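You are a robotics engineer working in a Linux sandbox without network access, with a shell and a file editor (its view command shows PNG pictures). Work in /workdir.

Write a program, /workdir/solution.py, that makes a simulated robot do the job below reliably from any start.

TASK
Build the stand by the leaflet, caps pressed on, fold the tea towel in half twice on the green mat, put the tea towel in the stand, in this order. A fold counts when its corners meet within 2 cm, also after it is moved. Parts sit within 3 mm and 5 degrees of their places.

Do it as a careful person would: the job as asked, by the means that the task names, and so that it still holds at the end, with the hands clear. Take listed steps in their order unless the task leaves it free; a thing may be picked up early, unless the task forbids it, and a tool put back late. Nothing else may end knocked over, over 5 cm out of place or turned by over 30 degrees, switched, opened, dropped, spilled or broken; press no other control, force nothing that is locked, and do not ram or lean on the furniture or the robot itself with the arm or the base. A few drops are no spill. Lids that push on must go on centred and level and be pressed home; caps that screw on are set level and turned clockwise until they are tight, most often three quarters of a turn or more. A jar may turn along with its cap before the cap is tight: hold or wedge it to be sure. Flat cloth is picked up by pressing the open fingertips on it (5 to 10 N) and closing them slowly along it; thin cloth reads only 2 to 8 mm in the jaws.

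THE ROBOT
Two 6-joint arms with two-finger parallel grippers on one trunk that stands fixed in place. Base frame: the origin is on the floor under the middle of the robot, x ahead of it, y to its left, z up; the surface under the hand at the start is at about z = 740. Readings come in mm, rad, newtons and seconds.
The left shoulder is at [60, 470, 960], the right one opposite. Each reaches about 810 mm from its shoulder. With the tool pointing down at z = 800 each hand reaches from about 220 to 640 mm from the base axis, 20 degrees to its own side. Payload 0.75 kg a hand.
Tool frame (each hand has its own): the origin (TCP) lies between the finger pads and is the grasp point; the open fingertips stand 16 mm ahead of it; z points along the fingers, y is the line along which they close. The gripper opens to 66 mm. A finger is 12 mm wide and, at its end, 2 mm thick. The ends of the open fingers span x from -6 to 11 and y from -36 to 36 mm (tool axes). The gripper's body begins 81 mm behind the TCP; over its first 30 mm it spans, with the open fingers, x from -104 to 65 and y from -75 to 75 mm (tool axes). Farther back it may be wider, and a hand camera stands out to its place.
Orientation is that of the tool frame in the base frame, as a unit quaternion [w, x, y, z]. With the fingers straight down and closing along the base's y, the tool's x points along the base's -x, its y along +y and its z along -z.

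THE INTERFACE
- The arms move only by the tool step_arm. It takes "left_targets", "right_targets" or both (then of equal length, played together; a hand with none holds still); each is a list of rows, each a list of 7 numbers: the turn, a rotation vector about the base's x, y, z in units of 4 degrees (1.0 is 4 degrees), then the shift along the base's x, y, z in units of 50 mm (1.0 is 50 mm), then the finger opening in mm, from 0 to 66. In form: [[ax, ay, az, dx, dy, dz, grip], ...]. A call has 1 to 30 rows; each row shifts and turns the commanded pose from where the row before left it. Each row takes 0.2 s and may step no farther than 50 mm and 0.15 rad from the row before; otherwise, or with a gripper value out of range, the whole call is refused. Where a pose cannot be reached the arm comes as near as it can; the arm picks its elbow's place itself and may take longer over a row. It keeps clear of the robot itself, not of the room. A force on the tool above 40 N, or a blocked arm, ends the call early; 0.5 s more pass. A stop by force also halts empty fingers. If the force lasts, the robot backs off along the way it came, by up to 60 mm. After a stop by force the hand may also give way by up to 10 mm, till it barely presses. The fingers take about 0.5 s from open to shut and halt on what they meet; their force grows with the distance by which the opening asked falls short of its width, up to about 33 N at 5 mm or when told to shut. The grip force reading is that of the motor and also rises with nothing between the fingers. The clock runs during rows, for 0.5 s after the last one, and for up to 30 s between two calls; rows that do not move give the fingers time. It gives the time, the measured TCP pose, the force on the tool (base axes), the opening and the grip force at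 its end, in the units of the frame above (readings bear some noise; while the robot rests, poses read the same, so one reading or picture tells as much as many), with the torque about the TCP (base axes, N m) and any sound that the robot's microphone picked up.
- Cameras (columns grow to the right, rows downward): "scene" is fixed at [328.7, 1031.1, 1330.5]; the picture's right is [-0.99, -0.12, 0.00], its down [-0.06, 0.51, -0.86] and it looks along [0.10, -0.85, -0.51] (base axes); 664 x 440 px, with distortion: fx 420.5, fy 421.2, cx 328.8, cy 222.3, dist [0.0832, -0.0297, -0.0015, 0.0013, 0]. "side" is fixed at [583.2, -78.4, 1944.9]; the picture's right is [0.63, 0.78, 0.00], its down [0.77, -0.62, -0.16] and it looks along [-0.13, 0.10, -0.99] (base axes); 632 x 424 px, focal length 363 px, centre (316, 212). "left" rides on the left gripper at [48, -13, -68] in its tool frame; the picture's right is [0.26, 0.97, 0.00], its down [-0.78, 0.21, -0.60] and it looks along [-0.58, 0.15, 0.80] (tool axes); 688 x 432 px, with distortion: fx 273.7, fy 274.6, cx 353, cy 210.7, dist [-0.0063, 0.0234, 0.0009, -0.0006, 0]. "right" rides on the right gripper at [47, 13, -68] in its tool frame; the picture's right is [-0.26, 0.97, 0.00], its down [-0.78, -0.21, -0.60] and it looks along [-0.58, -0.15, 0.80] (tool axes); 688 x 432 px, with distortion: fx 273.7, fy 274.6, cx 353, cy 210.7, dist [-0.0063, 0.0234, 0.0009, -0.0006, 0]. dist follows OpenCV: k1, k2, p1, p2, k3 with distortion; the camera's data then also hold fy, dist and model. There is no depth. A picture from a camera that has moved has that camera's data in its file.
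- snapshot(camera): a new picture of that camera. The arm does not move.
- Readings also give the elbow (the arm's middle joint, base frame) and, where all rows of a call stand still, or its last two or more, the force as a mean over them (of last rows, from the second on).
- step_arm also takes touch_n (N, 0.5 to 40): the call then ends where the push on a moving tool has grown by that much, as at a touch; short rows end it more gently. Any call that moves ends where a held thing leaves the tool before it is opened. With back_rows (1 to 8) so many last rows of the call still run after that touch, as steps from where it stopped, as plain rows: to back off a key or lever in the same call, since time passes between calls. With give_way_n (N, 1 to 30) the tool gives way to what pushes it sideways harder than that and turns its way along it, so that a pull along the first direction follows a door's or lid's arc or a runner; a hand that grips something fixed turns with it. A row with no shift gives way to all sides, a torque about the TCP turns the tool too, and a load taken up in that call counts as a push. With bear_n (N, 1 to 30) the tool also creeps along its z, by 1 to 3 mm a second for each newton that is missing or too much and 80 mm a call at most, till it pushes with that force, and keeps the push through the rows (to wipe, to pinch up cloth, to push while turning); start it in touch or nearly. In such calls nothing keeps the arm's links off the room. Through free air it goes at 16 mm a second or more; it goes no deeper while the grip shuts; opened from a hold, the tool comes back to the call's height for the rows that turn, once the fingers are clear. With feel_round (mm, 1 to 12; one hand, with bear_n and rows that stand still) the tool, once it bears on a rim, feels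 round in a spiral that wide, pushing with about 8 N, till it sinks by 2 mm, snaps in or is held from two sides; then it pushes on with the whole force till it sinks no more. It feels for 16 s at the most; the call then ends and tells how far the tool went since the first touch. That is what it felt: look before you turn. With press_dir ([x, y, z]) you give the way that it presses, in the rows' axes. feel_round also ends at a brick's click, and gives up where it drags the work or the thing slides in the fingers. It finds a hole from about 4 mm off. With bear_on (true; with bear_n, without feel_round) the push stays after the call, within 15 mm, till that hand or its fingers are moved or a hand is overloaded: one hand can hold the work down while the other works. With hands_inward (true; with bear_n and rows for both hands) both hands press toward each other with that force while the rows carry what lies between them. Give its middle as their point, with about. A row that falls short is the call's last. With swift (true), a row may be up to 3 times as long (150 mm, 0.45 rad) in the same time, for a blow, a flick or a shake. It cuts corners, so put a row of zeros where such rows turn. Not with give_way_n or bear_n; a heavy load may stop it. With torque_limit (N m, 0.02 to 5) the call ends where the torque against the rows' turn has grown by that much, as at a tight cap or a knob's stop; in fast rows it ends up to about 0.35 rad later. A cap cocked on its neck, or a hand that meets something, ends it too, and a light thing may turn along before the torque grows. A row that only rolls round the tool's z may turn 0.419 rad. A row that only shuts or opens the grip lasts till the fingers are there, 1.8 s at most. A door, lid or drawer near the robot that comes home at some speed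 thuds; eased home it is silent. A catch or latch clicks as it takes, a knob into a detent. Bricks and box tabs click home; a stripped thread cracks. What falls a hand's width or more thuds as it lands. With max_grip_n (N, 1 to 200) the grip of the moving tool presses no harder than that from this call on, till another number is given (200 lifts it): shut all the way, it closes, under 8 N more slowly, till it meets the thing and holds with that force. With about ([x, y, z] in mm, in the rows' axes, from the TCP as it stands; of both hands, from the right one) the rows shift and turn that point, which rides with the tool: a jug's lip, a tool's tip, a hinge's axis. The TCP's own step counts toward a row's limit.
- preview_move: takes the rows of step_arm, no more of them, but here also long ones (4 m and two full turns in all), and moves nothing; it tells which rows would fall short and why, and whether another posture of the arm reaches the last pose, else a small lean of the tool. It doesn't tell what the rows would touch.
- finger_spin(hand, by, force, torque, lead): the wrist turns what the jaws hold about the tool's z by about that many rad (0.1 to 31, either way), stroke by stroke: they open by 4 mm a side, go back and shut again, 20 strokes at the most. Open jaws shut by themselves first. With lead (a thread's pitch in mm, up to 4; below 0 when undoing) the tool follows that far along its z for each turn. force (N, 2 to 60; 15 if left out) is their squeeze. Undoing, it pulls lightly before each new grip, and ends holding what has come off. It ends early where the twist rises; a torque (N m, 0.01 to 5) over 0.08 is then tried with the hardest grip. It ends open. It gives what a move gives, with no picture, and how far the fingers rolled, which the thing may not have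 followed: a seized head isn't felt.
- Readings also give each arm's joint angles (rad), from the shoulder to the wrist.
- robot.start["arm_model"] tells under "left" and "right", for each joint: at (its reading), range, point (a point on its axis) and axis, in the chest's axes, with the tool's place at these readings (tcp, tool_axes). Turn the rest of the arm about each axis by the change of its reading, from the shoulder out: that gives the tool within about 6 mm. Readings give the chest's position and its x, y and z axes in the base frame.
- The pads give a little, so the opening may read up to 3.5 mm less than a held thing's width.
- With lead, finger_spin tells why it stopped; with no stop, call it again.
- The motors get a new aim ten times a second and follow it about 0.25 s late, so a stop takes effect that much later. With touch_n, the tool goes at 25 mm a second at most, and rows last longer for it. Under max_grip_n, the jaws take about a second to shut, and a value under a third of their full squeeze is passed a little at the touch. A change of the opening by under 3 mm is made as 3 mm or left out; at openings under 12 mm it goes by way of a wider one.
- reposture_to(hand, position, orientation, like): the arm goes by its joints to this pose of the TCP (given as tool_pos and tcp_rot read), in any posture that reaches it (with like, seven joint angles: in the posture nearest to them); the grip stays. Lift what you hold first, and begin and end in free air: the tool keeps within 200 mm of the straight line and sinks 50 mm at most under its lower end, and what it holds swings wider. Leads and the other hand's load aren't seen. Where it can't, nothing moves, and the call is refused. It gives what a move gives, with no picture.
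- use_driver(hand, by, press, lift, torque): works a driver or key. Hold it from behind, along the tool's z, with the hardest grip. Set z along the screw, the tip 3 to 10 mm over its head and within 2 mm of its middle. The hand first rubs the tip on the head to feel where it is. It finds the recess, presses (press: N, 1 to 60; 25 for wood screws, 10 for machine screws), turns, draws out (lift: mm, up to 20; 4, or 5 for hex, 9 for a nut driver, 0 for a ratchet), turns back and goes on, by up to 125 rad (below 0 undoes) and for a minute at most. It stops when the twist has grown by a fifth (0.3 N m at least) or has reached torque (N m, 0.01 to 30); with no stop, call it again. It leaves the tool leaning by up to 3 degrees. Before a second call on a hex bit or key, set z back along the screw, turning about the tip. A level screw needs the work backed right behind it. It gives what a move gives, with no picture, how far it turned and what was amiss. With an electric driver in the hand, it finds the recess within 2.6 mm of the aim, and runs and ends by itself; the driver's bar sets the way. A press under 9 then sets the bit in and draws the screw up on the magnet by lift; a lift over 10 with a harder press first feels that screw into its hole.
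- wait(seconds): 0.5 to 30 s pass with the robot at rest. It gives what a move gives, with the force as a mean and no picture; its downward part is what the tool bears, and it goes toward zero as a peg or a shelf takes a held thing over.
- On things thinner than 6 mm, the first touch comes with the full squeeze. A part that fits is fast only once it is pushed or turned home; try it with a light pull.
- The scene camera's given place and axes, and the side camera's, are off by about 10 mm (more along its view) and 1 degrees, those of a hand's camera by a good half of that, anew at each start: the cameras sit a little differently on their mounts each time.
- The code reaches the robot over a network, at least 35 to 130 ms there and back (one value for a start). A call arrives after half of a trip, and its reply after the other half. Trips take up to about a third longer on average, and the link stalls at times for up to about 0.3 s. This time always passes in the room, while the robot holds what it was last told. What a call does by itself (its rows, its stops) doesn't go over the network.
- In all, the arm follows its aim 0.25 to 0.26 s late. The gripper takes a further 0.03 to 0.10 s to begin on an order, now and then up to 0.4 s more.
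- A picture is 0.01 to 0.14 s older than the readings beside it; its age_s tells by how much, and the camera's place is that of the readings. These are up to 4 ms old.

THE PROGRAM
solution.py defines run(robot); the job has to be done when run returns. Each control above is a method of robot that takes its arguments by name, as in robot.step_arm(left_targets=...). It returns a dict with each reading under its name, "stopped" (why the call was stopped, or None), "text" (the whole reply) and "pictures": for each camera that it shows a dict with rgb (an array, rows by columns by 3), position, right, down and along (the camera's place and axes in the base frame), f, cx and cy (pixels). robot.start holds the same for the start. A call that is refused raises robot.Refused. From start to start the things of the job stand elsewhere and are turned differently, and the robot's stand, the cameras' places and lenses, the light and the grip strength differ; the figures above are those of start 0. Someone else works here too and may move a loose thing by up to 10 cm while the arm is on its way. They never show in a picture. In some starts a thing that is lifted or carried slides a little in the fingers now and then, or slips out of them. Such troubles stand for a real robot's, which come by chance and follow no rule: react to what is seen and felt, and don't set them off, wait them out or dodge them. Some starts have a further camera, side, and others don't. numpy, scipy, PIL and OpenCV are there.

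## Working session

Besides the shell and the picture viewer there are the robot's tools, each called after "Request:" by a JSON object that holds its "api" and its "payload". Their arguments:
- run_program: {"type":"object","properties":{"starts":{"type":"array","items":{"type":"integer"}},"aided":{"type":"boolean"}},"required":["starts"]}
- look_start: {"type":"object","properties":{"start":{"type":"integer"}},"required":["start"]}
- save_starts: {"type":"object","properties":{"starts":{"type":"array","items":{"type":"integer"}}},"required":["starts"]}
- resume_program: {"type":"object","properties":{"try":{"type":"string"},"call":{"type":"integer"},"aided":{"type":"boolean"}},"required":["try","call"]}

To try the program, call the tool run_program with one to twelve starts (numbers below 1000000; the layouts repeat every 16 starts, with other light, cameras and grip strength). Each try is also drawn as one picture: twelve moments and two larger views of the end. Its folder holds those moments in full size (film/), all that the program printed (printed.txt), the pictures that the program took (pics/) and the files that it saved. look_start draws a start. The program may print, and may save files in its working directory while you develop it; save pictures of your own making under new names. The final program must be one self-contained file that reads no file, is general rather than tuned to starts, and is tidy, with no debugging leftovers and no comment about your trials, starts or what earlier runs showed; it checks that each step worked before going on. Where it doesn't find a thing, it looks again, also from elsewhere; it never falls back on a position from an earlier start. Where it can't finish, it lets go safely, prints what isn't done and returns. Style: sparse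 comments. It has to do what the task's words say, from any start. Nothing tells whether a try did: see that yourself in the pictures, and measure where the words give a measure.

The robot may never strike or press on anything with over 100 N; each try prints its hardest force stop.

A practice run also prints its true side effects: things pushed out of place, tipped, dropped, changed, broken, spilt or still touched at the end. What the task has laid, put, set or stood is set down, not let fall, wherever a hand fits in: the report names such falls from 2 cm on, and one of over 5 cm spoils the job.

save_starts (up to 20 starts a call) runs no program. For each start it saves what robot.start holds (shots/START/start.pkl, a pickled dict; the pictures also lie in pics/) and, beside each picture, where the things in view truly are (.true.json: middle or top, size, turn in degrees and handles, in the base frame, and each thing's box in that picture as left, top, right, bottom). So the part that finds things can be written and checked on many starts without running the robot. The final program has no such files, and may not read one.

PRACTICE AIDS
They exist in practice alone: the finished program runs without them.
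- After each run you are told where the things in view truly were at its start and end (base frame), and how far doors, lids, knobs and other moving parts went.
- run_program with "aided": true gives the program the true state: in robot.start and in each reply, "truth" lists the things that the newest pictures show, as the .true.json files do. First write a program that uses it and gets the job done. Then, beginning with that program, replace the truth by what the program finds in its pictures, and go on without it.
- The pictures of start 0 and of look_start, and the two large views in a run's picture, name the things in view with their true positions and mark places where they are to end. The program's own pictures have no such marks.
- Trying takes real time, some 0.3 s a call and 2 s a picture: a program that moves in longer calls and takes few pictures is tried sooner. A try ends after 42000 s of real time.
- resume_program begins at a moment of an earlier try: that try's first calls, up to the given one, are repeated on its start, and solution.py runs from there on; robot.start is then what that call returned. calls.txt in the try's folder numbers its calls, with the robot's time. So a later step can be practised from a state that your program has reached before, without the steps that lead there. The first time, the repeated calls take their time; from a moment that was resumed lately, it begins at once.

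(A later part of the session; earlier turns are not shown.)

```bash
cd /workdir
cat src/e_find.py | sed -n 230,425p; cat src/i_run.py; cat dev/t130.py
```

```text
    """How far a held slat has turned between the pads since the picture before: roughly, and finely if its hole is seen."""
    if bar is BOARD:
        return 0.0, 0.0
    rough = pivot_by_edges(shot, bar, held) - pivot_by_edges(before, bar, held)
    fine = pivot_by_hole(shot, bar, held, rough) - pivot_by_hole(before, bar, held, 0)
    say('      pivot', float(deg(rough)), float(deg(fine)))  #dev
    return rough, fine


def find_stand(shots, mat, blocks, low, high):
    """The rough pose of the stand with these blocks on it, and whether its red dowels are where that puts them."""
    chart, level, shape = Chart(low, high, 3.0), min(SLAT_HEIGHT * (len(blocks) // 2), SLATS_TOP), stand_shape(blocks)
    colours = chart.colours(shots, BASE + level / 2)
    merits = 1.0 * np.isin(colours, (PALE, TEAL)) - np.isin(colours, (WOOD, GREEN, RED))
    merits = np.where(on_mat(chart, mat, 25), -1, merits)
    pose = raised(best_rectangle(chart, merits, 143, 91 if level else 113, 20, 2.0)[0], BASE)
    guesses = [search(shape, pose @ frame([x, y, 0]), shots, np.array([10, 14, 0, 0, 0, 3]), 20000)
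               for x, y in ((0, 0), (-18, 0), (18, 0), (0, -18), (0, 18))[:5 if blocks else 1]]
    pose, _ = max((fit(shape, guess, shots, np.array([3, 3, 2, 0.2, 0.2, 1])) for guess in guesses), key=lambda option: option[1])
    shafts = [[-DOWEL_X, y, z] for y in (-DOWEL_Y, DOWEL_Y) for z in np.arange(level + 3, RED_TOP, 3)]
    pose = max((pose, pose @ HALF_TURN), key=lambda option: share_of(RED, apply(option, shafts), shots))
    return pose, share_of(RED, apply(pose, shafts), shots)


def solid_red(red, scale):
    """The parts of a red mask, at scale pixels to the mm, that are as broad as a cap; printed lines are not."""
    _, labels, stats, _ = cv2.connectedComponentsWithStats((~red).astype(np.uint8), connectivity=4)
    filled = (red | (stats[labels, cv2.CC_STAT_AREA] < 80 * scale ** 2)).astype(np.uint8)
    size = int(8 * scale) * 2 + 1
    core = cv2.morphologyEx(filled, cv2.MORPH_OPEN, cv2.getStructuringElement(cv2.MORPH_ELLIPSE, (size, size)))
    return filled & cv2.dilate(core, np.ones((int(scale) * 2 + 1,) * 2))


def find_caps(shots, low, high, level=TRAY + 8):
    """Rough places of the red blobs of a cap's size."""
    chart, caps = Chart(low, high, 1.0), []
    for shot in shots:
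        colours = lookup(shot.colours, chart.pixels(shot, level), cv2.INTER_NEAREST)
        _, _, stats, middles = cv2.connectedComponentsWithStats(solid_red(colours == RED, 1.0))
        for area, spot in zip(stats[1:, cv2.CC_STAT_AREA], chart.place(middles[1:])):
            if area < 1400:
                caps.append((norm(spot - shot.camera[:2, 3]), at_height(spot, level)))
    kept = []
    for _, spot in sorted(caps, key=lambda cap: cap[0]):
        if all(norm(spot - other) > 22 for other in kept):
            kept.append(spot)
    return kept


def red_near(shot, centre, reach):
    red, green, _ = shot.tinted()
    return (red > 1.55 * green + 4) & (shot.clear * shot.cover([discs((-reach, reach), (reach, reach))], frame(centre)) > 0)


def match(solids, pose, shots, blobs, steps):
    """Moves pose along x, y, z and about z until its outlines best cover the blobs; returns it and the overlap."""
    def overlap(pose):
        masks = [shot.cover(solids, pose) & shot.clear for shot in shots]
        both = sum(cv2.countNonZero(mask & blob) for mask, blob in zip(masks, blobs))
        return both / max(sum(map(cv2.countNonZero, masks + blobs)) - both, 1)

    blobs, best = [blob.astype(np.uint8) for blob in blobs], -1.0
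    moves = [move for move in np.r_[np.diag(steps), -np.diag(steps)] if move.any()]
    for share in (1, 0.5, 0.25, 0.1, 0.05):
        for _ in range(12):
            options = [frame(pose[:3, 3] + share * move[:3], rz(rad(share * move[3])) @ pose[:3, :3]) for move in moves]
            score, option = max(((overlap(option), option) for option in [pose] + options), key=lambda pair: pair[0])
            if score <= best:
                break
            best, pose = score, option
    return pose, best


def hole_seen(shots, face):
    """Above zero if a cap's face, whose z points out of it, shows a dark middle, and below zero if it shows none."""
    slant, shot = max(((unit(apply(inverse(face), shot.camera[:3, 3]))[2], shot) for shot in shots), key=lambda pair: pair[0])
    middle, rest = (lookup(shot.smooth[..., 0], shot.project(apply(face, discs((0, radius))))) for radius in (2, 7.5))
    return np.clip(0.85 - np.percentile(middle, 25) / (np.median(rest) + 1), -0.15, 0.15) * (slant > 0.3)


def cap_pose(shots, spot):
    """The pose of the cap at spot, upright, on its side or on its head, and how well it fits."""
    def merit(option):
        pose, overlap = option
        foot, head = (hole_seen(shots, pose @ frame(axes=rx(turn)) @ frame(CAP_HEIGHT / 2 * UP)) for turn in (np.pi, 0))
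        return overlap + 0.15 * (foot - head) + 0.015 * (pose[2, 2] > 0.9)

    blobs = [solid_red(red_near(shot, spot, 26), shot.lens[0, 0] / norm(spot - shot.camera[:3, 3])) for shot in shots]
    upright = match(CAP, frame(spot), shots, blobs, [3, 3, 3, 0])
    options = [match(CAP, frame(upright[0][:3, 3], axes), shots, blobs, [1, 1, 1, turn])
               for axes, turn in [(rx(np.pi), 0)] + [(rz(rad(turn)) @ ry(rad(86)), 15) for turn in range(0, 360, 60)]]
    say('   cap', np.array([option[1] for option in [upright] + options]), np.array([merit(option) for option in [upright] + options]))  #dev
    return max(upright, *options, key=merit)


def find_mat(shots):
    chart = Chart((200, -520), (780, 460), 4.0)
    colours = chart.colours(shots, TABLE)
    return raised(best_rectangle(chart, 1.0 * (colours == GREEN) - (colours == WOOD), *MAT, 20, 2.0)[0], CLOTH)


def on_mat(chart, mat, inset):
    return (np.abs(apply(inverse(mat), np.stack([chart.x, chart.y, 0 * chart.x], -1))[..., :2]) < MAT - inset).all(-1)


class ClothView:
    """Tells cloth from what it lies on in some pictures. Poses of cloth are level."""

    level, region = CLOTH, ((150, -480), (780, 460))

    def __init__(self, shots, mat):
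        self.shots, self.mat = shots, mat

    def merits(self, chart):
        colours = chart.colours(self.shots, self.level)
        cloth = np.isin(colours, (PALE, RED)) | on_mat(chart, self.mat, 6) & np.isin(colours, (WOOD, DARK))
        return np.select([cloth, colours == UNSEEN], [1, 0], -1).astype(np.float32)

    def whole(self, half, ahead=0.0):
        """The rectangle of cloth with these half sizes, x pointing roughly ahead, and how well it fits."""
        chart = Chart(*self.region, 3.0)
        pose, share = best_rectangle(chart, self.merits(chart), *half, 24, 2.0)
        return raised(pose if pose[:3, 0] @ toward(ahead) > 0 else pose @ HALF_TURN, self.level), share

    def corner(self, guess, side, legs, reach, turns=12):
        """The corner near guess, where the edge that x points out of meets the one on the given side, and how clear it is.

        legs are the lengths of the two edges to go by.
        """
        size = max(legs) + 1.5 * reach + 10
        chart, peaks = Chart(guess[:2, 3] - size, guess[:2, 3] + size, 1.0), []
        merits = self.merits(chart)
        x, y = np.meshgrid(*[np.arange(-leg - reach - 6, reach + 7) for leg in legs[::-1]], indexing='ij')
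        spots, near = np.stack([x + 0.5, side * (y + 0.5), 0 * x], -1), np.maximum(np.abs(x), np.abs(y)) <= reach
        for turn in rad(np.arange(-turns, turns + 1, 1.5)):
            pose = guess @ frame(axes=rz(turn))
            seen = lookup(merits, chart.cells(apply(pose, spots - [0.5, side * 0.5, 0])), cv2.INTER_NEAREST)
            shares = []
            for axis, leg in enumerate(legs):
                steps = np.mean([(np.roll(seen, k, axis) > 0) & (np.roll(seen, -1 - k, axis) < 0) for k in range(5)], axis=0)
                total = np.cumsum(steps, 1 - axis)
                shares.append((total - np.roll(total, leg, 1 - axis)) / leg)
            merit = np.sqrt(np.maximum(shares[0] * shares[1], 0)) * near
            peaks.append((merit.max(), pose @ frame(spots.reshape(-1, 3)[merit.argmax()])))
        share, pose = max(peaks, key=lambda peak: peak[0])
        return pose, share

    def covered(self, corner, side):
        """For what length each edge of a corner, first the one that x points out of, borders on neither mat nor table."""
        chart, along = Chart(corner[:2, 3] - 100, corner[:2, 3] + 100, 1.0), np.arange(-80.0, 12)
        edges = [[[12, side * y, 0] for y in along], [[x, side * 12, 0] for x in along]]
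        colours = lookup(chart.colours(self.shots, CLOTH), chart.cells(apply(corner, edges)), cv2.INTER_NEAREST)
        return np.isin(colours, (DARK, PALE)).sum(1)

    def shortfall(self, corner):
        """Where along the y of a corner the pile ends, and how far its top layer, told by the red band, stops short of that."""
        along, found = np.arange(-95.0, 30), []
        for inset in (14, 24, 34):
            spots = apply(corner, np.stack(np.broadcast_arrays(np.arange(-3.0, 4)[:, None] - inset, along, 3.0), -1))
            colours = self.shots[0].colour_at(spots)
            band = np.flatnonzero(np.convolve((colours == RED).mean(0), np.ones(8), 'valid') > 6.8)
            if len(band):
                cloth = band[0] + np.flatnonzero(np.isin(colours[:, band[0]:], (PALE, RED, WOOD)).mean(0) > 0.5)
                end = along[cloth[np.argmax(np.r_[np.diff(cloth), 99] > 8)]]
                found.append((end, end - along[band[0]] - BAND))
        return max(found, key=lambda pair: pair[1]) if found else (0, np.inf)

    def ledge(self, corner):
        """How far the top layer, told by its shadow, stops short of the pile's edge along the x of a corner."""
        shot, across, found = self.shots[0], np.arange(-60, 25, 0.5), []
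        spots = apply(corner, np.stack(np.broadcast_arrays(across, -np.arange(4.0, 24)[:, None], 3.0), -1))
        shade = cv2.GaussianBlur(np.log(lookup(shot.smooth[..., 2], shot.project(spots)) + 20), (0, 0), sigmaX=0.8, sigmaY=1.5)
        lengthwise, crosswise = np.abs(np.gradient(shade, 1.0, 0.5))
        colours = shot.colour_at(spots)
        edges = (crosswise > 0.035 + 0.7 * cv2.dilate(lengthwise, np.ones((3, 1)))) & (cv2.erode(colours, np.ones((7, 7))) != UNSEEN)
        for edge, cloth in zip(edges, np.isin(colours, (PALE, RED, WOOD))):
            if edge.any() and cloth.any():
                found.append(across[cloth][np.argmax(np.r_[np.diff(across[cloth]), 99] > 4)] - across[edge.argmax()])
        return np.median(found or [0])


class StandView(ClothView):
    """Cloth in the stand, whose floor is pale too, but greyer."""

    level = BASE + 1.0

    def __init__(self, shots, mat, stand):
        super().__init__(shots, mat)
        self.region = stand[:2, 3] - 210, stand[:2, 3] + 210
        for shot in shots:
            _, green, blue = (np.log(cv2.GaussianBlur(channel, (0, 0), 1)) for channel in shot.tinted())
            floor = shot.cover([list(itertools.product((-118, 0, 118), (-88, 88), [0]))], stand) > 0
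            dim = np.percentile(green, 97) - green
            grey = (shot.colours == PALE) & (green - blue < np.maximum(0.085, 0.073 + 0.06 * dim))
            grey &= (dim > 0.03) & (shot.smooth[..., 1] < 240)
            shot.colours[grey | ~floor & np.isin(shot.colours, (WOOD, DARK))] = GREEN


# ---------------------------------------------------------------- the whole job

class Job(Folder):
    def steps(self):
        steps = [('calibrating the hands', self.prepare), ('clearing the base', self.clear_base), ('making room', self.make_room)]
        steps += [(f'part {count + 1} of the stand', functools.partial(self.add, count)) for count in range(len(LEAFLET))]
        steps += [(f'cap {count + 1}', functools.partial(self.add_cap, count)) for count in range(len(CAP_SEATS))]
        return steps + [('the first fold', self.fold_lengthwise), ('the second fold', self.fold_across),
                        ('smoothing the hem', self.smooth), ('matching the corners', self.match_corners),
                        ('putting the towel in the stand', self.stow), ('tidying it there', self.match_again)]

    def make_room(self):
        self.square_towel(22)
        self.free_hands()

    def attempt(self, step):
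        """Runs a step; returns what went wrong, if anything did."""
        try:
            step()
        except (Trouble, self.robot.Refused) as trouble:
            say('TROUBLE', self.calls, trouble, '|', *[f.name for f in traceback.extract_tb(trouble.__traceback__)[1:]]); peek(self, 'trouble')  #dev
            return trouble
        return None

    def work(self, steps):
        for done, (name, step) in enumerate(steps):
            for self.troubled in [False] + 7 * [True]:
                trouble = self.attempt(step)
                if trouble is None:
                    break
                self.slats, self.caps = [], []
                self.attempt(self.free_hands)
            else:
                print(f'Stopped at {name}: {trouble}. Not done: {", ".join(name for name, _ in steps[done:])}.')
                return
            checkpoint(self, name)  #dev


def run(robot):
    job = Job(robot)
    job.work(job.steps())
from lib import *
r=sys.argv[1]; N=list(map(int,sys.argv[2:]))
S=[shot_of(e) for e in raw_records(r) if e[0]=='shot' and N[0]<=e[1]<=N[1]]
for s in S[:6]: print(s.n,s.tag,s.arm.name)
grid([s.rgb for s in S][:6],cols=2,labels=[s.n for s in S],scale=0.9)
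```

```bash
cd /workdir && grep -a -n -E "^(OPEN|INSIDE|TROUBLE|JOG|COMB|CHECKPOINT|SCOOP|CLOSED|FAR)" runs/158_start338/log.txt | cut -c1-170 | tail -60
```

```text
256:CHECKPOINT part 5 of the stand 466 t 805.1
288:CHECKPOINT part 6 of the stand 515 t 893.7
315:CHECKPOINT part 7 of the stand 560 t 975.4
347:CHECKPOINT part 8 of the stand 618 t 1072.4
373:CHECKPOINT part 9 of the stand 652 t 1132.7
412:CHECKPOINT cap 1 718 t 1232.4
453:CHECKPOINT cap 2 786 t 1343.8
486:FAR edge [ 451.26  147.83  438.59 -255.82] [np.True_, np.True_] lower [ 5.26 -0.17  0.59 -3.82]
490:FAR edge [ 452.73  148.4   439.12 -255.35] [np.True_, np.True_] lower [ 5.73 -0.6   1.12 -3.35]
493:CHECKPOINT the first fold 871 t 1475.7
499:SCOOP 6.0 [15.9  -3.6  -4.2   1.8  -1.36 -2.19 -2.12]
501:SCOOP 9.0 [ 4.8  -3.2  -4.2   3.1  -1.08 -2.41 -1.44]
507:OPEN left [464.63  14.62] 0.79 0.91 -1.0 ledge 1.0 short 2.5
509:FAR [268.22  -9.88   0.  ] 2.05 4.8
513:CHECKPOINT the second fold 905 t 1528.7
527:CHECKPOINT smoothing the hem 930 t 1569.6
529:OPEN left [469.37  16.82] 0.79 0.77 -1.0 ledge 3.75 short 10.5
537:JOG [-2.92 -2.61  1.39] 4.96 10.5
540:OPEN left [471.91  16.15] 0.79 0.85 2.0 ledge 6.0 short 2.5
543:CHECKPOINT matching the corners 954 t 1599.8
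554:CLOSED [ 513.98 -286.29  741.  ] 42.5 0.46 moved [10.14 -4.21]
560:SCOOP3 [ 0.    0.   -0.4  14.4  -0.84  0.72  0.13]
563:CLOSED [ 520.11 -275.07  741.  ] 45.5 0.48 moved [21.6   1.46]
566:SCOOP3 [ 3.3   3.7   0.9  14.5   6.35 -4.18  1.59]
569:CHECKPOINT putting the towel in the stand 1013 t 1693.9
572:INSIDE [  0.94 -17.97] 86.0 88.99 0.63 [ -98.   54.  102.   50. -100.  -86.  100.  -90.]
578:INSIDE [ 6.46 -8.67] 86.0 88.99 0.74 [-92.  63. 108.  60. -95. -77. 105. -80.]
581:OPEN right [ 428.22 -394.09] 86.0 0.52 28.0 ledge 1.25 short 54.5
583:TROUBLE 1035 the layers of the towel do not lie on each other | match_again even_out measure_layers
587:INSIDE [ 3.47 -8.83] 86.0 88.99 0.78 [-95.  63. 105.  59. -98. -77. 102. -81.]
593:INSIDE [ 3.47 -8.83] 86.0 88.99 0.71 [-95.  63. 105.  59. -98. -77. 102. -81.]
596:OPEN right [ 436.36 -395.12] 86.0 0.66 29.0 ledge 0.5 short 56.5
598:TROUBLE 1058 the layers of the towel do not lie on each other | match_again even_out measure_layers
602:INSIDE [ 0.47 -8.99] 86.0 88.99 0.64 [ -98.   63.  102.   59. -101.  -77.   99.  -81.]
608:INSIDE [ 0.31 -5.99] 88.0 90.99 0.66 [-101.   62.   99.   66.  -98.  -78.  102.  -74.]
614:INSIDE [ 3.31 -5.83] 88.0 90.99 0.69 [-98.  62. 102.  66. -95. -78. 105. -74.]
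617:OPEN right [ 398.23 -393.45] 88.0 0.59 0 ledge 0.5 short inf
619:TROUBLE 1093 the layers of the towel do not lie on each other | match_again even_out measure_layers
623:INSIDE [ 0.31 -5.99] 88.0 90.99 0.65 [-101.   62.   99.   66.  -98.  -78.  102.  -74.]
629:INSIDE [ 0.31 -5.99] 88.0 90.99 0.65 [-101.   62.   99.   66.  -98.  -78.  102.  -74.]
635:INSIDE [ 3.31 -5.83] 88.0 90.99 0.64 [-98.  62. 102.  66. -95. -78. 105. -74.]
638:OPEN right [ 399.98 -394.34] 88.0 0.6 0 ledge 0.0 short inf
640:TROUBLE 1128 the layers of the towel do not lie on each other | match_again even_out measure_layers
644:INSIDE [ 0.31 -5.99] 88.0 90.99 0.66 [-101.   62.   99.   66.  -98.  -78.  102.  -74.]
650:INSIDE [ 3.31 -5.83] 88.0 90.99 0.65 [-98.  62. 102.  66. -95. -78. 105. -74.]
653:OPEN right [ 397.95 -384.39] 88.0 0.67 0 ledge -12.5 short inf
655:TROUBLE 1151 the layers of the towel do not lie on each other | match_again even_out measure_layers
659:INSIDE [ 6.3  -5.68] 88.0 90.99 0.64 [-95.  63. 105.  66. -92. -77. 107. -74.]
665:INSIDE [ 3.31 -5.83] 88.0 90.99 0.63 [-98.  62. 102.  66. -95. -78. 105. -74.]
668:OPEN right [ 399.05 -388.29] 88.0 0.65 0 ledge 0.0 short inf
670:TROUBLE 1176 the layers of the towel do not lie on each other | match_again even_out measure_layers
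674:INSIDE [ 6.3  -5.68] 88.0 90.99 0.67 [-95.  63. 105.  66. -92. -77. 107. -74.]
680:INSIDE [ 0.31 -5.99] 88.0 90.99 0.63 [-101.   62.   99.   66.  -98.  -78.  102.  -74.]
686:INSIDE [ 0.31 -5.99] 88.0 90.99 0.6 [-101.   62.   99.   66.  -98.  -78.  102.  -74.]
689:OPEN right [ 397.23 -393.36] 88.0 0.64 0 ledge 0.0 short inf
691:TROUBLE 1211 the layers of the towel do not lie on each other | match_again even_out measure_layers
695:INSIDE [ 3.31 -5.83] 88.0 90.99 0.63 [-98.  62. 102.  66. -95. -78. 105. -74.]
701:INSIDE [5.99 0.31] 84.0 86.99 0.62 [-90.  75. 110.  65. -98. -64. 102. -75.]
704:OPEN right [ 399.75 -388.26] 84.0 0.53 0 ledge 0.0 short inf
706:TROUBLE 1236 the layers of the towel do not lie on each other | match_again even_out measure_layers
```

```bash
cd /workdir/dev && python3 t130.py 158_start338 1013 1036; sed -n 566,584p ../runs/158_start338/log.txt | cut -c1-230
```

```text
1016 stowed right
1018 stowed right
1028 stowed right
1030 stowed right
1034 open right
SCOOP3 [ 3.3   3.7   0.9  14.5   6.35 -4.18  1.59]
PEEK 1002 stow [[474,-53,741],[488,-65,760],[483,-52,745],[477,-56,743]] gaps [3,-3,2] [-5,13,-15] second [-14,12,-19] [-6,-4,-2] worst 26
PEEK 1013 stowed [[419,-401,753],[450,-400,771],[432,-396,758],[430,-407,755]] gaps [11,-6,2] [-18,4,-13] second [-31,-1,-18] [-2,-11,-3] worst 36
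CHECKPOINT putting the towel in the stand 1013 t 1693.9
   shot 1016 right stowed t 1699.5 [ 494.1  -463.78 1004.44]
   shot 1018 right stowed t 1703.2 [ 488.52 -456.4  1005.43]
INSIDE [  0.94 -17.97] 86.0 88.99 0.63 [ -98.   54.  102.   50. -100.  -86.  100.  -90.]
PEEK 1019 tidy [[419,-401,753],[450,-400,771],[432,-396,758],[430,-407,755]] gaps [11,-6,2] [-18,4,-13] second [-31,-1,-18] [-2,-11,-3] worst 36
   drag [7.31 9.57 0.  ]
   drag [0.42 4.91 0.  ]
   shot 1028 right stowed t 1717.7 [ 492.58 -463.73 1004.42]
   shot 1030 right stowed t 1721.3 [ 488.24 -456.61 1004.98]
INSIDE [ 6.46 -8.67] 86.0 88.99 0.74 [-92.  63. 108.  60. -95. -77. 105. -80.]
PEEK 1031 tidy [[432,-392,753],[463,-391,770],[445,-388,758],[443,-398,755]] gaps [11,-6,2] [-18,3,-12] second [-31,-1,-17] [-2,-10,-3] worst 35
   shot 1034 right open t 1726.4 [ 417.16 -383.73  865.99]
OPEN right [ 428.22 -394.09] 86.0 0.52 28.0 ledge 1.25 short 54.5
PEEK 1035 jog [[432,-392,753],[463,-391,770],[445,-388,758],[443,-398,755]] gaps [11,-6,2] [-18,3,-12] second [-31,-1,-17] [-2,-10,-3] worst 35
TROUBLE 1035 the layers of the towel do not lie on each other | match_again even_out measure_layers
PEEK 1036 trouble [[432,-392,753],[463,-391,770],[445,-388,758],[443,-398,755]] gaps [11,-6,2] [-18,3,-12] second [-31,-1,-17] [-2,-10,-3] worst 35
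```

View /workdir/view/a.png

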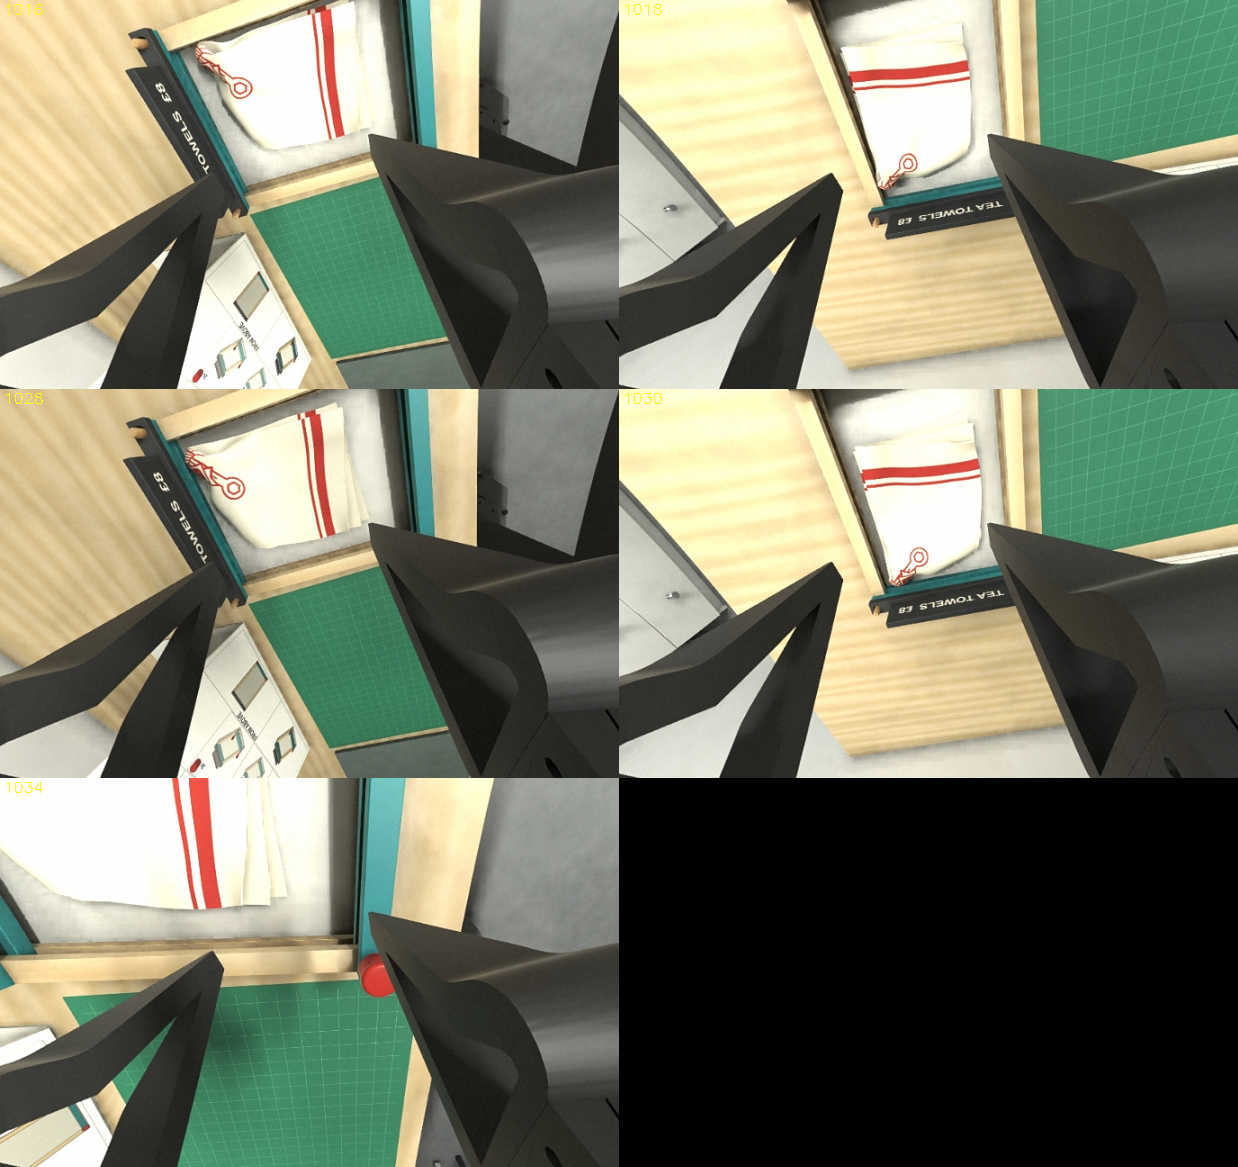

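```bash
cd /workdir && cat src/c_shot.py; cat dev/lib.py; ls dev/t1[2-4]*.py; grep -l StandView dev/*.py
```

```text
# ---------------------------------------------------------------- pictures

UNSEEN, DARK, RED, TEAL, GREEN, WOOD, PALE = range(7)
CREAM = np.array([1.04, 1.0, 0.89])
FINGER = (np.array([[8.5, 0, 16.5], [8.5, 2.5, 16.5], [-6.5, 0, 16], [-34, 8, -46], [-30, 10, -80],
                    [20, 24, -36], [16, 11, -21], [10, 60, -70]]),
          np.array([[17, 18, -29], [17, 45, -33], [14, 75, -44], [20, 10, -62], [10, 60, -70]]))


class Shot:
    """A picture of a hand camera, with the camera's calibrated pose."""

    def __init__(self, picture, arm):
        self.arm, self.opening = arm, arm.opening
        self.rgb = np.ascontiguousarray(picture['rgb'])
        self.lens = np.array([[picture['f'], 0, picture['cx']], [0, picture.get('fy', picture['f']), picture['cy']], [0, 0, 1]])
        self.dist = np.array(picture.get('dist', np.zeros(5)), float)
        self.read = arm.ik(camera_pose(picture) @ inverse(arm.mount))
        self.locate()
        self.smooth = cv2.GaussianBlur(self.rgb.astype(np.float32), (0, 0), 0.6)
        self.clear = self.beside_fingers()

    def locate(self):
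        self.camera = self.arm.true_camera(self.read)
        self.tool = self.arm.fk(self.read + self.arm.offsets(self.read))

    def beside_fingers(self):
        mask = np.ones(self.rgb.shape[:2], np.uint8)
        for hull, side in itertools.product(FINGER, (-1, 1)):
            local = apply(inverse(self.camera) @ self.tool, (hull + [0, self.opening / 2, 0]) * [1, side, 1])
            pixels = local[:, :2] / np.maximum(local[:, 2:], 2) * np.diag(self.lens)[:2] + self.lens[:2, 2]
            cv2.fillConvexPoly(mask, cv2.convexHull(pixels.round().astype(np.int32)), 0)
        return cv2.erode(mask, np.ones((5, 5)), borderValue=0)

    def cover(self, solids, pose):
        """The pixels that convex solids, each given by points on it, cover at pose."""
        mask = np.zeros_like(self.clear)
        for points in solids:
            points = apply(pose, points)
            ahead = points[(points - self.camera[:3, 3]) @ self.camera[:3, 2] > 10]
            if len(ahead):
                cv2.fillConvexPoly(mask, cv2.convexHull((8 * self.project(ahead)).round().astype(np.int32)), 1, shift=3)
        return mask

    def without(self, solids, pose):
        """The same picture with the pixels of those solids left out."""
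        other = copy.copy(self)
        other.clear = self.clear & (1 - cv2.dilate(self.cover(solids, pose), np.ones((15, 15))))
        other.__dict__.pop('colours', None)
        return other

    def tinted(self):
        """Red, green and blue without the colour cast; red that is burnt out is guessed from the other two."""
        red, green, blue = np.moveaxis(self.smooth * self.arm.tint + 1, -1, 0)
        return np.where(self.smooth[..., 0] > 243, np.maximum(red, green * np.sqrt(green / blue)), red), green, blue

    def colours(self):
        """The colour class of each pixel."""
        red, green, blue = self.tinted()
        bright = green > 0.5 * np.percentile(green[self.clear > 0], 95)
        warm, glare = np.log(red / blue), self.smooth[..., :2].min(2) > 235
        classes = np.select(
            [(red > 1.7 * green) & (red > 45), (red < 0.68 * green) & (blue > 0.87 * green) & (green > 30),
             (red < 0.72 * green) & (green > 30), (warm > 0.24) & (red > green) & (red > 60), bright & (red > 0.92 * green) | glare],
            [RED, TEAL, GREEN, WOOD, PALE], DARK)
        return classes.astype(np.uint8) * self.clear

    def colour_at(self, points):
        return lookup(self.colours, self.project(points), cv2.INTER_NEAREST)

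    def project(self, points):
        """Pixels of points in the base frame; far outside the picture for points beside or behind it."""
        local = (np.asarray(points, float) - self.camera[:3, 3]) @ self.camera[:3, :3]
        depth = np.maximum(local[..., 2], 1e-3)
        x, y = np.clip(local[..., 0] / depth, -3, 3), np.clip(local[..., 1] / depth, -3, 3)
        k1, k2, p1, p2, k3 = self.dist
        r2 = np.minimum(x * x + y * y, 3.0)
        radial = 1 + r2 * (k1 + r2 * (k2 + r2 * k3))
        u = x * radial + 2 * p1 * x * y + p2 * (r2 + 2 * x * x)
        v = y * radial + p1 * (r2 + 2 * y * y) + 2 * p2 * x * y
        pixels = np.stack([u * self.lens[0, 0] + self.lens[0, 2], v * self.lens[1, 1] + self.lens[1, 2]], -1)
        return np.where(local[..., 2:] > 1, pixels, -1e4)

    def rays(self, pixels):
        flat = cv2.undistortPoints(np.asarray(pixels, float).reshape(-1, 1, 2), self.lens, self.dist)[:, 0]
        return np.c_[flat, np.ones(len(flat))] @ self.camera[:3, :3].T

    def on_plane(self, pixels, z):
        rays = self.rays(pixels)
        return self.camera[:3, 3] + rays * ((z - self.camera[2, 3]) / np.minimum(rays[:, 2:], -1e-3))


def lookup(image, pixels, smooth=cv2.INTER_LINEAR):
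    """Values of an image at pixels of any shape; zero outside it."""
    grid = np.asarray(pixels, np.float32)
    flat = grid if grid.ndim == 3 else grid.reshape(-1, 1, 2)
    return cv2.remap(image, flat, None, smooth).reshape(grid.shape[:-1] + image.shape[2:])


class Chart:
    """A level grid of points, for seeing pictures as from straight above."""

    def __init__(self, low, high, cell):
        self.low, self.cell = np.array(low[:2], float), cell
        self.x, self.y = np.meshgrid(np.arange(low[0], high[0], cell), np.arange(low[1], high[1], cell))

    def pixels(self, shot, z):
        return shot.project(np.stack([self.x, self.y, np.full_like(self.x, z)], -1))

    def colours(self, shots, z):
        """Colour classes at height z, each from the picture that sees the spot best."""
        classes, best = np.zeros(self.x.shape, np.uint8), np.full(self.x.shape, np.inf)
        for shot in shots:
            x, y, height = shot.camera[:3, 3] - z * UP
            seen = lookup(shot.colours, self.pixels(shot, z), cv2.INTER_NEAREST)
            cost = np.where(seen > 0, ((self.x - x) ** 2 + (self.y - y) ** 2 + height ** 2) / height, np.inf)
            classes, best = np.where(cost < best, seen, classes), np.minimum(cost, best)
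        return classes

    def place(self, cells):
        return self.low + self.cell * np.asarray(cells, float)

    def cells(self, points):
        return (np.asarray(points, float)[..., :2] - self.low) / self.cell


# ---------------------------------------------------------------- self-calibration

CLOTH = TABLE + 1.0
ERROR_SPREAD = np.array([2, 1, 1, 4, 3, 3, 5, 5, 5, 0.5, 0.5, 0.5, 0.03, 0.05, 0.3, 0.3])


def calibration_poses(arm, centre):
    """Views of centre that differ in every joint."""
    poses = []
    for heading, pitch, roll, distance, slant in (
            (0, 0, 0, 250, 18), (-55, 10, 20, 230, 25), (-100, -5, 0, 250, 10), (-20, 30, -25, 190, 10),
            (0, -18, 10, 170, 35), (55, 10, -15, 220, 20), (100, 0, 22, 240, 20), (20, 30, 25, 290, 10),
            (0, 15, 0, 330, 40)):
        axes = tool_pose(centre, arm.natural_heading(centre) + arm.side * rad(heading), rad(pitch), arm.side * rad(roll))
        sight = axes[:3, :3] @ ry(-rad(slant)) @ UP
        pose = shifted(axes, -distance * sight - axes[:3, :3] @ arm.mount[:3, 3])
        pose[2, 3] = max(pose[2, 3], TABLE + 115)
        for _ in range(40):
            if arm.margin(pose) > 0.15:
                poses.append(pose)
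                break
            pose = shifted(pose, -10 * toward(arm.natural_heading(pose[:3, 3])))
    return poses


def shared_points(shots, centre):
    """Rays of the spots on the cloth's level that two pictures share: (picture, picture, ray, ray)."""
    chart = Chart(centre[:2] - [230, 290], centre[:2] + [230, 290], 0.8)
    sift, found = cv2.SIFT_create(900, contrastThreshold=0.02), []
    for shot in shots:
        pixels = chart.pixels(shot, CLOTH)
        grey = cv2.cvtColor(shot.rgb, cv2.COLOR_RGB2GRAY)
        bright = cv2.erode((cv2.blur(grey, (5, 5)) > 0.3 * np.percentile(grey, 90)).astype(np.uint8), np.ones((9, 9)))
        mask = cv2.erode(lookup(bright, pixels, cv2.INTER_NEAREST), np.ones((9, 9)))
        keys, marks = sift.detectAndCompute(lookup(grey, pixels, cv2.INTER_CUBIC), mask)
        spots = chart.place(np.reshape([key.pt for key in keys], (-1, 2)))
        local = apply(inverse(shot.camera), np.c_[spots, np.full(len(spots), CLOTH)])
        found.append((spots, marks, local / local[:, 2:]))
    pairs, chance = [], np.random.default_rng(0)
    for i, j in itertools.combinations(range(len(shots)), 2):
        if min(len(found[i][0]), len(found[j][0])) < 15:
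            continue
        near = cv2.BFMatcher().knnMatch(found[i][1], found[j][1], k=2)
        near = np.array([(m.queryIdx, m.trainIdx) for m, n in near if m.distance < 0.75 * n.distance])
        if len(near) < 15:
            continue
        _, good = cv2.findHomography(found[i][0][near[:, 0]], found[j][0][near[:, 1]], cv2.RANSAC, 1.5)
        if good is not None and good.sum() >= 15:
            pairs += [(i, j, found[i][2][a], found[j][2][b]) for a, b in chance.permutation(near[good[:, 0] > 0])[:40]]
    return pairs


def balance(arm, shots, centre):
    """Takes the towel's plain cream as the measure of the camera's colour cast."""
    chart, spots = Chart(centre[:2] - 100, centre[:2] + 100, 2.0), []
    for shot in shots:
        plain = (cv2.morphologyEx(shot.smooth[..., 1], cv2.MORPH_GRADIENT, np.ones((5, 5))) < 20) & (shot.arm is arm)
        spots += list(lookup(shot.smooth * (shot.clear * plain)[..., None], chart.pixels(shot, CLOTH), cv2.INTER_NEAREST))
    spots = np.concatenate(spots)
    spots = spots[(spots[:, 1] > 100) & (spots.max(1) < 245) & (np.abs(spots[:, 0] - 1.05 * spots[:, 1]) < 0.17 * spots[:, 1])]
    if len(spots) > 500:
        arm.tint = np.clip(CREAM / np.median(spots / spots[:, 1:2], axis=0), 0.9, 1.1).astype(np.float32)


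def calibrate(arms, shots, centre):
    """Fits joint offsets and camera mounts so that all pictures agree; returns the misfit in pixels."""
    pairs = shared_points(shots, centre)
    if len(pairs) < 400:
        return np.inf
    first, second, out, back = (np.array(column) for column in zip(*pairs))

    def misfit(x):
        errors = dict(zip(arms, x.reshape(len(arms), -1)))
        cameras = np.array([shot.arm.true_camera(shot.read, errors[shot.arm]) for shot in shots])
        rays = np.einsum('nij,nj->ni', cameras[first, :3, :3], out)
        spots = cameras[first, :3, 3] + rays * (CLOTH - cameras[first, 2, 3:]) / rays[:, 2:]
        seen = np.einsum('nji,nj->ni', cameras[second, :3, :3], spots - cameras[second, :3, 3])
        return (shots[0].lens[0, 0] * (seen[:, :2] / seen[:, 2:] - back[:, :2])).ravel()

    x, spread = np.zeros(16 * len(arms)), np.tile(ERROR_SPREAD, len(arms))
    for scale in (20.0, 3.0, 1.0, 0.7):
        weight = 0.15 / np.hypot(1, misfit(x) / scale)
        x = least_squares(lambda x: np.r_[weight * misfit(x), x / spread], x, max_nfev=8).x
    for arm, errors in zip(arms, x.reshape(len(arms), -1)):
        arm.errors = errors
        arm.goal = arm.pose
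        say('cal', arm.name, errors)  #dev
    for shot in shots:
        shot.locate()
    for arm in arms:
        balance(arm, shots, centre)
    say('cal pairs', len(pairs), 'misfit', float(np.median(np.abs(misfit(x)))), np.bincount(np.r_[first, second]))  #dev
    return np.median(np.abs(misfit(x)))
import sys,glob,types,pickle,numpy as np,cv2
sol=types.ModuleType('sol'); sys.modules['sol']=sol
exec(compile(''.join(open(f).read() for f in sorted(glob.glob('/workdir/src/*.py'))),'/workdir/dev/_all.py','exec'),sol.__dict__)
open('/workdir/dev/_all.py','w').write(''.join(open(f).read() for f in sorted(glob.glob('/workdir/src/*.py'))))
from sol import *
np.set_printoptions(precision=2,suppress=True,linewidth=200)
def start(s): return pickle.load(open(f'/workdir/shots/{s%16}/start.pkl','rb'))
def rundir(r): return glob.glob(f'/workdir/runs/{r}')[0] if '/' not in r else r
def records(r,kind=None):
    out=[]
    with open(rundir(r)+'/log.pkl','rb') as f:
        while True:
            try: e=pickle.load(f)
            except Exception: break
            if kind is None or e[0]==kind:
                un=lambda x: x if x.ndim==3 else cv2.imdecode(x,1)[...,::-1].copy()
                if e[0]=='shot': e[4]['rgb']=un(e[4]['rgb'])
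                if e[0]=='peek': e=e[:3]+(un(e[3]),)
                out.append(e)
    return out
_S0=None
_T={}
def tints(r):
    if r not in _T:
        S=shots(r,'cal',False); _T[r]={}
        for h in ('left','right'):
            Q=[s for s in S if s.arm.name==h]
            if Q:
                for s in Q: s.arm=Q[0].arm
                balance(Q[0].arm,Q,np.array([430,0,741.])); _T[r][h]=Q[0].arm.tint
    return _T[r]
PAL=np.array([[0,0,0],[70,70,70],[255,0,0],[0,200,220],[0,130,0],[220,160,60],[255,255,255]],np.uint8)
def shots(r,tag=None,tint=True):
    global _S0
    _S0=_S0 or start(0); out=[]
    E=records(r,'shot'); last={e[3]:e[5] for e in E}
    for _,n,t,h,pic,err,mount,op,truth in E:
        if not err.any(): err=last[h]
        if tag is not None and not t.startswith(tag): continue
        a=Arm(h,_S0); a.errors=err; a.mount=mount; a.opening=op
        a.tint=[e for e in E if e[3]==h][-1][4]['tint'] if 'tint' in pic else tints(r).get(h,a.tint) if tint else a.tint
        s=Shot(pic,a); s.tag=t; s.n=n; s.truth=truth; out.append(s)
    return out
def grid(ims,fn='/workdir/view/a.png',cols=2,scale=1,labels=None):
    ims=[np.ascontiguousarray(i if i.ndim==3 else np.dstack([i]*3)) for i in ims]
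    if scale!=1: ims=[cv2.resize(i,None,fx=scale,fy=scale,interpolation=cv2.INTER_AREA if scale<1 else cv2.INTER_CUBIC) for i in ims]
    H=max(i.shape[0] for i in ims);W=max(i.shape[1] for i in ims)
    out=np.zeros((H*((len(ims)+cols-1)//cols),W*min(cols,len(ims)),3),np.uint8)
    for k,i in enumerate(ims):
        y,x=k//cols*H,k%cols*W; out[y:y+i.shape[0],x:x+i.shape[1]]=i
        if labels: cv2.putText(out,str(labels[k]),(x+3,y+14),0,0.5,(255,255,0),1)
    cv2.imwrite(fn,out[:,:,::-1])
def dots(im,uv,c=(0,255,0),r=1):
    for u in np.reshape(uv,(-1,2)):
        if np.abs(u).max()<3000: cv2.circle(im,(int(round(u[0]*16)),int(round(u[1]*16))),int(r*16),c,-1,cv2.LINE_AA,4)
def truth_things(s):
    import json
    seen={}
    for f in glob.glob(f'/workdir/shots/{s%16}/pics/*.true.json'):
        for t in json.load(open(f))['things']: seen[(t['name'],tuple(t.get('centre',t.get('top'))))]=t
    return list(seen.values())
def overlay(s,things):
    im=s.rgb.copy()
    for t in things:
        if 'centre' not in t or 'yaw' not in t: continue
        T=frame(t['centre'],rz(rad(t['yaw'])))
        if 'slat' in t['name'] and 'board' not in t['name']:
            L=t['size'][0]/2; dots(im,s.project(apply(T,[[a*L,b*9,5.5] for a in(-1,1) for b in (-1,1)]+[[L-10,0,5.5],[10-L,0,5.5]])),(255,0,255))
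        if t['name']=='stand':
            dots(im,s.project(apply(T,[[a*113,b*143,-27.5] for a in(-1,1) for b in (-1,1)]+[[a*100,b*130,z] for a in(-1,1) for b in (-1,1) for z in (-27.5,39.5)])),(0,0,255))
        if t['name']=='dowel cap': dots(im,s.project(apply(T,[[0,0,9.5]])),(0,255,0))
    return im
def peeks(r,cam='scene',box=None): 
    E=[e for e in records(r,'peek') if e[2]==cam]
    return [e[3] if box is None else e[3][box[1]:box[3],box[0]:box[2]] for e in E],[e[1] for e in E]
def draw_fit(im,shape,pose,s):
    c,m,p=edge_profiles(shape,pose,s,4)
    if not len(c): return im
    o,w=edge_offsets(c,0.8); good=(np.abs(o)<1)&(w>0.4); k=im.shape[1]/s.rgb.shape[1]
    uv=(s.project(apply(pose,p))+0.5)*k-0.5
    dots(im,uv[good],(0,255,0),0.8); dots(im,uv[~good],(255,0,255),0.8); return im
def xyy(p): return np.r_[p[:3,3],deg(bearing(p[:3,0]))]
def ortho(s,c,half,cell=0.33,z=741.,gain=True):
    """top view: x up, y left"""
    hx,hy=(half,half) if np.isscalar(half) else half
    x,y=np.meshgrid(np.arange(c[0]+hx,c[0]-hx,-cell),np.arange(c[1]+hy,c[1]-hy,-cell),indexing='ij')
    return lookup(s.rgb,s.project(np.stack([x,y,0*x+z],-1)),cv2.INTER_CUBIC)
def towel_of(s):
    for t in s.truth or []:
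        if t['name']=='tea towel': return np.array(t['own_corners'])
def raw_records(r):
    with open(rundir(r)+'/log.pkl','rb') as f:
        while True:
            try: yield pickle.load(f)
            except Exception: return
def shot_of(e):
    global _S0
    _S0=_S0 or start(0)
    _,n,t,h,pic,err,mount,op,truth=e
    pic=dict(pic); pic['rgb']=pic['rgb'] if pic['rgb'].ndim==3 else cv2.imdecode(pic['rgb'],1)[...,::-1].copy()
    a=Arm(h,_S0); a.errors=err; a.mount=mount; a.opening=op; a.tint=pic['tint']
    s=Shot(pic,a); s.tag=t; s.n=n; s.truth=truth; return s
dev/t12.py
dev/t120.py
dev/t121.py
dev/t122.py
dev/t123.py
dev/t124.py
dev/t125.py
dev/t126.py
dev/t127.py
dev/t128.py
dev/t129.py
dev/t13.py
dev/t130.py
dev/t131.py
dev/t132.py
dev/t133.py
dev/t134.py
dev/t135.py
dev/t136.py
dev/t137.py
dev/t138.py
dev/t139.py
dev/t14.py
dev/t140.py
dev/t141.py
dev/t142.py
dev/_all.py
dev/t108.py
dev/t109.py
dev/t121.py
dev/t129.py
dev/t85.py
```

```bash
cd /workdir/dev && cat t129.py; cat t142.py; cat t103.py | head -40; ls ../runs | sed 's/_start.*//' | sort -n | uniq -c | tail -22 | tr '\n' ' '; for r in 142 143 144 147 148 149 156 158; do ls ../runs/${r}_*/log.pkl 2>/dev/null | wc -l; done
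```

```text
from lib import *
import pickle
D=pickle.load(open('/workdir/view/standshots.pkl','rb'))
I=[];L=[]
for d,e,stand,o in D:
    if d[-3:]+':%d'%e[1] in sys.argv[1:]:
        s=shot_of(e); v=StandView([s],frame([435,0,740]),stand)
        m=np.isin(s.colours,(PALE,RED,WOOD)); im=s.rgb.copy(); im[~m]=(im[~m]*[0.5,0.5,1]).astype(np.uint8)
        I.append(cv2.resize(im[:260,160:520],None,fx=1.1,fy=1.1)); L.append(d[-3:]+' %d'%s.n)
grid(I,cols=3,labels=L,scale=1)
# per OPEN on the mat: pile end movement (measured), true L1 movement, jog lag
import re,sys,glob,numpy as np
who=sys.argv[1]
for r in sys.argv[2:]:
  for d in sorted(glob.glob(f'/workdir/runs/{r}*')):
    L=open(d+'/log.txt',errors='ignore').read().split('\n'); f=lambda v:','.join(f'{x:.0f}' for x in v)
    far=max([0]+[k for k,m in enumerate(L) if m.startswith('FAR [')])
    out='';first=None;jog=None
    for i,l in enumerate(L):
        if l.startswith('JOG'): jog=np.array(l.split('[')[1].split(']')[0].split(),float)
        if not l.startswith('OPEN '+who) or i<far or not L[i+1].startswith('PEEK'): continue
        t=l.split(']')[1].split(); ang=np.radians(float(t[0])); sh=float(t[-1]); end=float(t[2]); E=np.array([-np.sin(ang),np.cos(ang),0])
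        m=np.array(l.split('[')[1].split(']')[0].split(),float)@E[:2]+end
        c=np.array(eval(L[i+1].split()[3]),float)[[0,3,2,1]]; e=c@E
        if first is None: first=(m,e[0]); jog=None
        if jog is not None: out+=f' <{jog@E:.0f} z{jog[2]:.1f}>'
        out+=f' [{sh:.0f} m{m-first[0]:.0f}|{f(e-first[1])}]'
    if out: print(d[-3:],out)
# all stages for a run: RUNS ; prints per peek tag list
import re,sys,glob,numpy as np
tags=sys.argv[1].split(',')
for r in sys.argv[2:]:
  for d in sorted(glob.glob(f'/workdir/runs/{r}*')):
    L=open(d+'/log.txt').read().split('\n'); out=d.split('/')[-1][9:]; f=lambda v:''.join(f'{x:4.0f}' for x in v)
    A=[(i,np.radians(float(l.split(']')[1].split()[0]))) for i,l in enumerate(L) if re.match(r'(OPEN left|INSIDE|CLOSED) \[',l) and not (l.startswith('OPEN') and i<max([0]+[k for k,m in enumerate(L) if m.startswith('FAR [')]))]
    n=0
    for tag in tags:
        P=[(i,l) for i,l in enumerate(L) if re.match(rf'PEEK \d+ {tag} ',l)]
        if not P: out+=' |'; continue
        i,l=P[-1]; c=np.array(eval(l.split()[3]),float); n+=1
        if tag in('laid1','end'): out+=f" |L{f((c[3]-c[0])[:2])} R{f((c[2]-c[1])[:2])}"; continue
        a=min(A,key=lambda p:abs(p[0]-i))[1] if A else 0
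        q=c[[0,3,2,1]]; w=max((np.linalg.norm(q[i]-q[j]),i+1,j+1) for i in range(4) for j in range(i)); q=(q-q[0])[1:]
        s=q[:,0]*np.cos(a)+q[:,1]*np.sin(a); e=-q[:,0]*np.sin(a)+q[:,1]*np.cos(a)
        out+=f" |s{f(s)} e{f(e)} z{q[2,2]:2.0f} w{w[0]:2.0f}:{w[1]}{w[2]}"
    if n: print(out)
      1 137      12 138      12 139       6 140       5 141      12 142      12 143      12 144       1 145       1 146      12 147      12 148      12 149       1 150       1 151       1 152       1 153       1 154       1 155      12 156      12 157      12 158 12
12
11
12
12
12
12
12
```

```bash
cd /workdir/dev && cat devtools.py | head -90; cat e64.py; cat e66.py; cat build.py
```

```text
def watch(rig, arm, target, heading, distance, tilt):
    rig.travel(arm, view_pose(arm, target, heading, distance, 10, tilt), opening=66)
    rig.watcher = arm.name

def peek(rig, tag, cams=('scene',)):
    cams = ([rig.watcher] if getattr(rig, 'watcher', None) else []) + list(cams)
    for c in cams:
        r = rig.robot.snapshot(camera=c); rig.calls += 1
        keep('peek', tag, c, packed(r['pictures'][c]['rgb']))
    rig.truth = r.get('truth')
    for t in rig.truth or []:
        if t['name'] == 'tea towel':
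            c = np.array(t['own_corners'])
            f = lambda v: str(np.round(v).astype(int).tolist()).replace(' ', '')
            say('PEEK', rig.calls, tag, f(c), 'gaps', f(c[3] - c[0]), f(c[2] - c[1]), *(['second', f(c[0] - c[1]), f(c[3] - c[2]), 'worst', round(max(norm(a - b) for a in c for b in c))] if norm(c[0] - c[1]) < 100 else []))
            return np.array(t['own_corners'])

def run_number():
    import os
    return int(os.path.basename(os.getcwd()).split('_')[0])

def start_number():
    import os
    return int(os.path.basename(os.getcwd()).split('start')[1].split('_')[0])

def checkpoint(job, tag):
    state = {k: v for k, v in vars(job).items() if k not in ('robot', 'reply', 'left', 'right', 'arms', 'built', 'slats', 'truth')}
    state.update(built=len(job.built), left=vars(job.left), right=vars(job.right))
    pickle.dump(state, open(f'state_{job.calls}.pkl', 'wb')); say('CHECKPOINT', tag, job.calls, 't', job.clock)

def restored(cls, robot, run, call):
    class R:
        start = pickle.load(open(f'/workdir/shots/{start_number() % 16}/start.pkl', 'rb'))
    job = cls(R); job.robot = robot
    state = pickle.load(open(f'/workdir/runs/{run:03d}_start{start_number()}/state_{call}.pkl', 'rb'))
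    for arm in job.arms: vars(arm).update(state.pop(arm.name))
    vars(job).update(state); job.built = LEAFLET[:job.built]
    return job
def topple(self, way):
    arm = self.right
    pose = self.measure(arm, BOARD, self.board)
    held = self.take(arm, BOARD, pose)
    self.put(arm, held, frame(pose[:3, 3] + 6 * UP, spin(self.stand[:3, 0] * rad(35 * way)) @ pose[:3, :3]), TABLE + 30, wider=40)
    self.rest(arm)
def run(robot):
    try:
        job = Job(robot)
        steps = job.steps()
        way = {}.get(start_number())
        if way:
            def again():
                job.troubled = True
                steps[11][1]()
            job.work(steps[:11] + [('topple', lambda: topple(job, way)), (steps[11][0], again)])
            job.work(steps[12:] + [('final', lambda: (peek(job, 'final'), None)[1])])
        else:
            job.work(steps + [('final', lambda: (peek(job, 'final'), None)[1])])
        say('END', job.calls, job.clock)
    except Exception:
        say(traceback.format_exc())
FROM = (144, 'smoothing the hem')
def run(robot):
    try:
        run, tag = FROM
        call = [int(l.split(' t ')[0].split()[-1]) for l in open(f'/workdir/runs/{run:03d}_start{start_number()}/log.txt') if l.startswith('CHECKPOINT ' + tag)][0]
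        job = restored(Job, robot, run, call)
        for arm in job.arms: job.aim_at(arm, arm.aim)
        steps = job.steps()
        job.work(steps[[name for name, _ in steps].index(tag) + 1:] + [('final', lambda: (peek(job, 'final'), None)[1])])
    except Exception:
        say(traceback.format_exc())
import sys,glob,re
# usage: build.py [final] [extra files...]
args=sys.argv[1:]; final='final' in args; extra=[a for a in args if a!='final']
src=''.join(open(f).read() for f in sorted(glob.glob('/workdir/src/*.py')))
for f in extra: src+='\n\n'+open(f).read()
if final:
    src='\n'.join(l for l in src.split('\n') if not l.rstrip().endswith('#dev'))
    src=re.sub(r'\n{4,}','\n\n\n',src); src=src.replace('Rotation\n\n\nTABLE','Rotation\n\nTABLE')
compile(src,'s','exec')
open('/workdir/solution.py','w').write(src)
```

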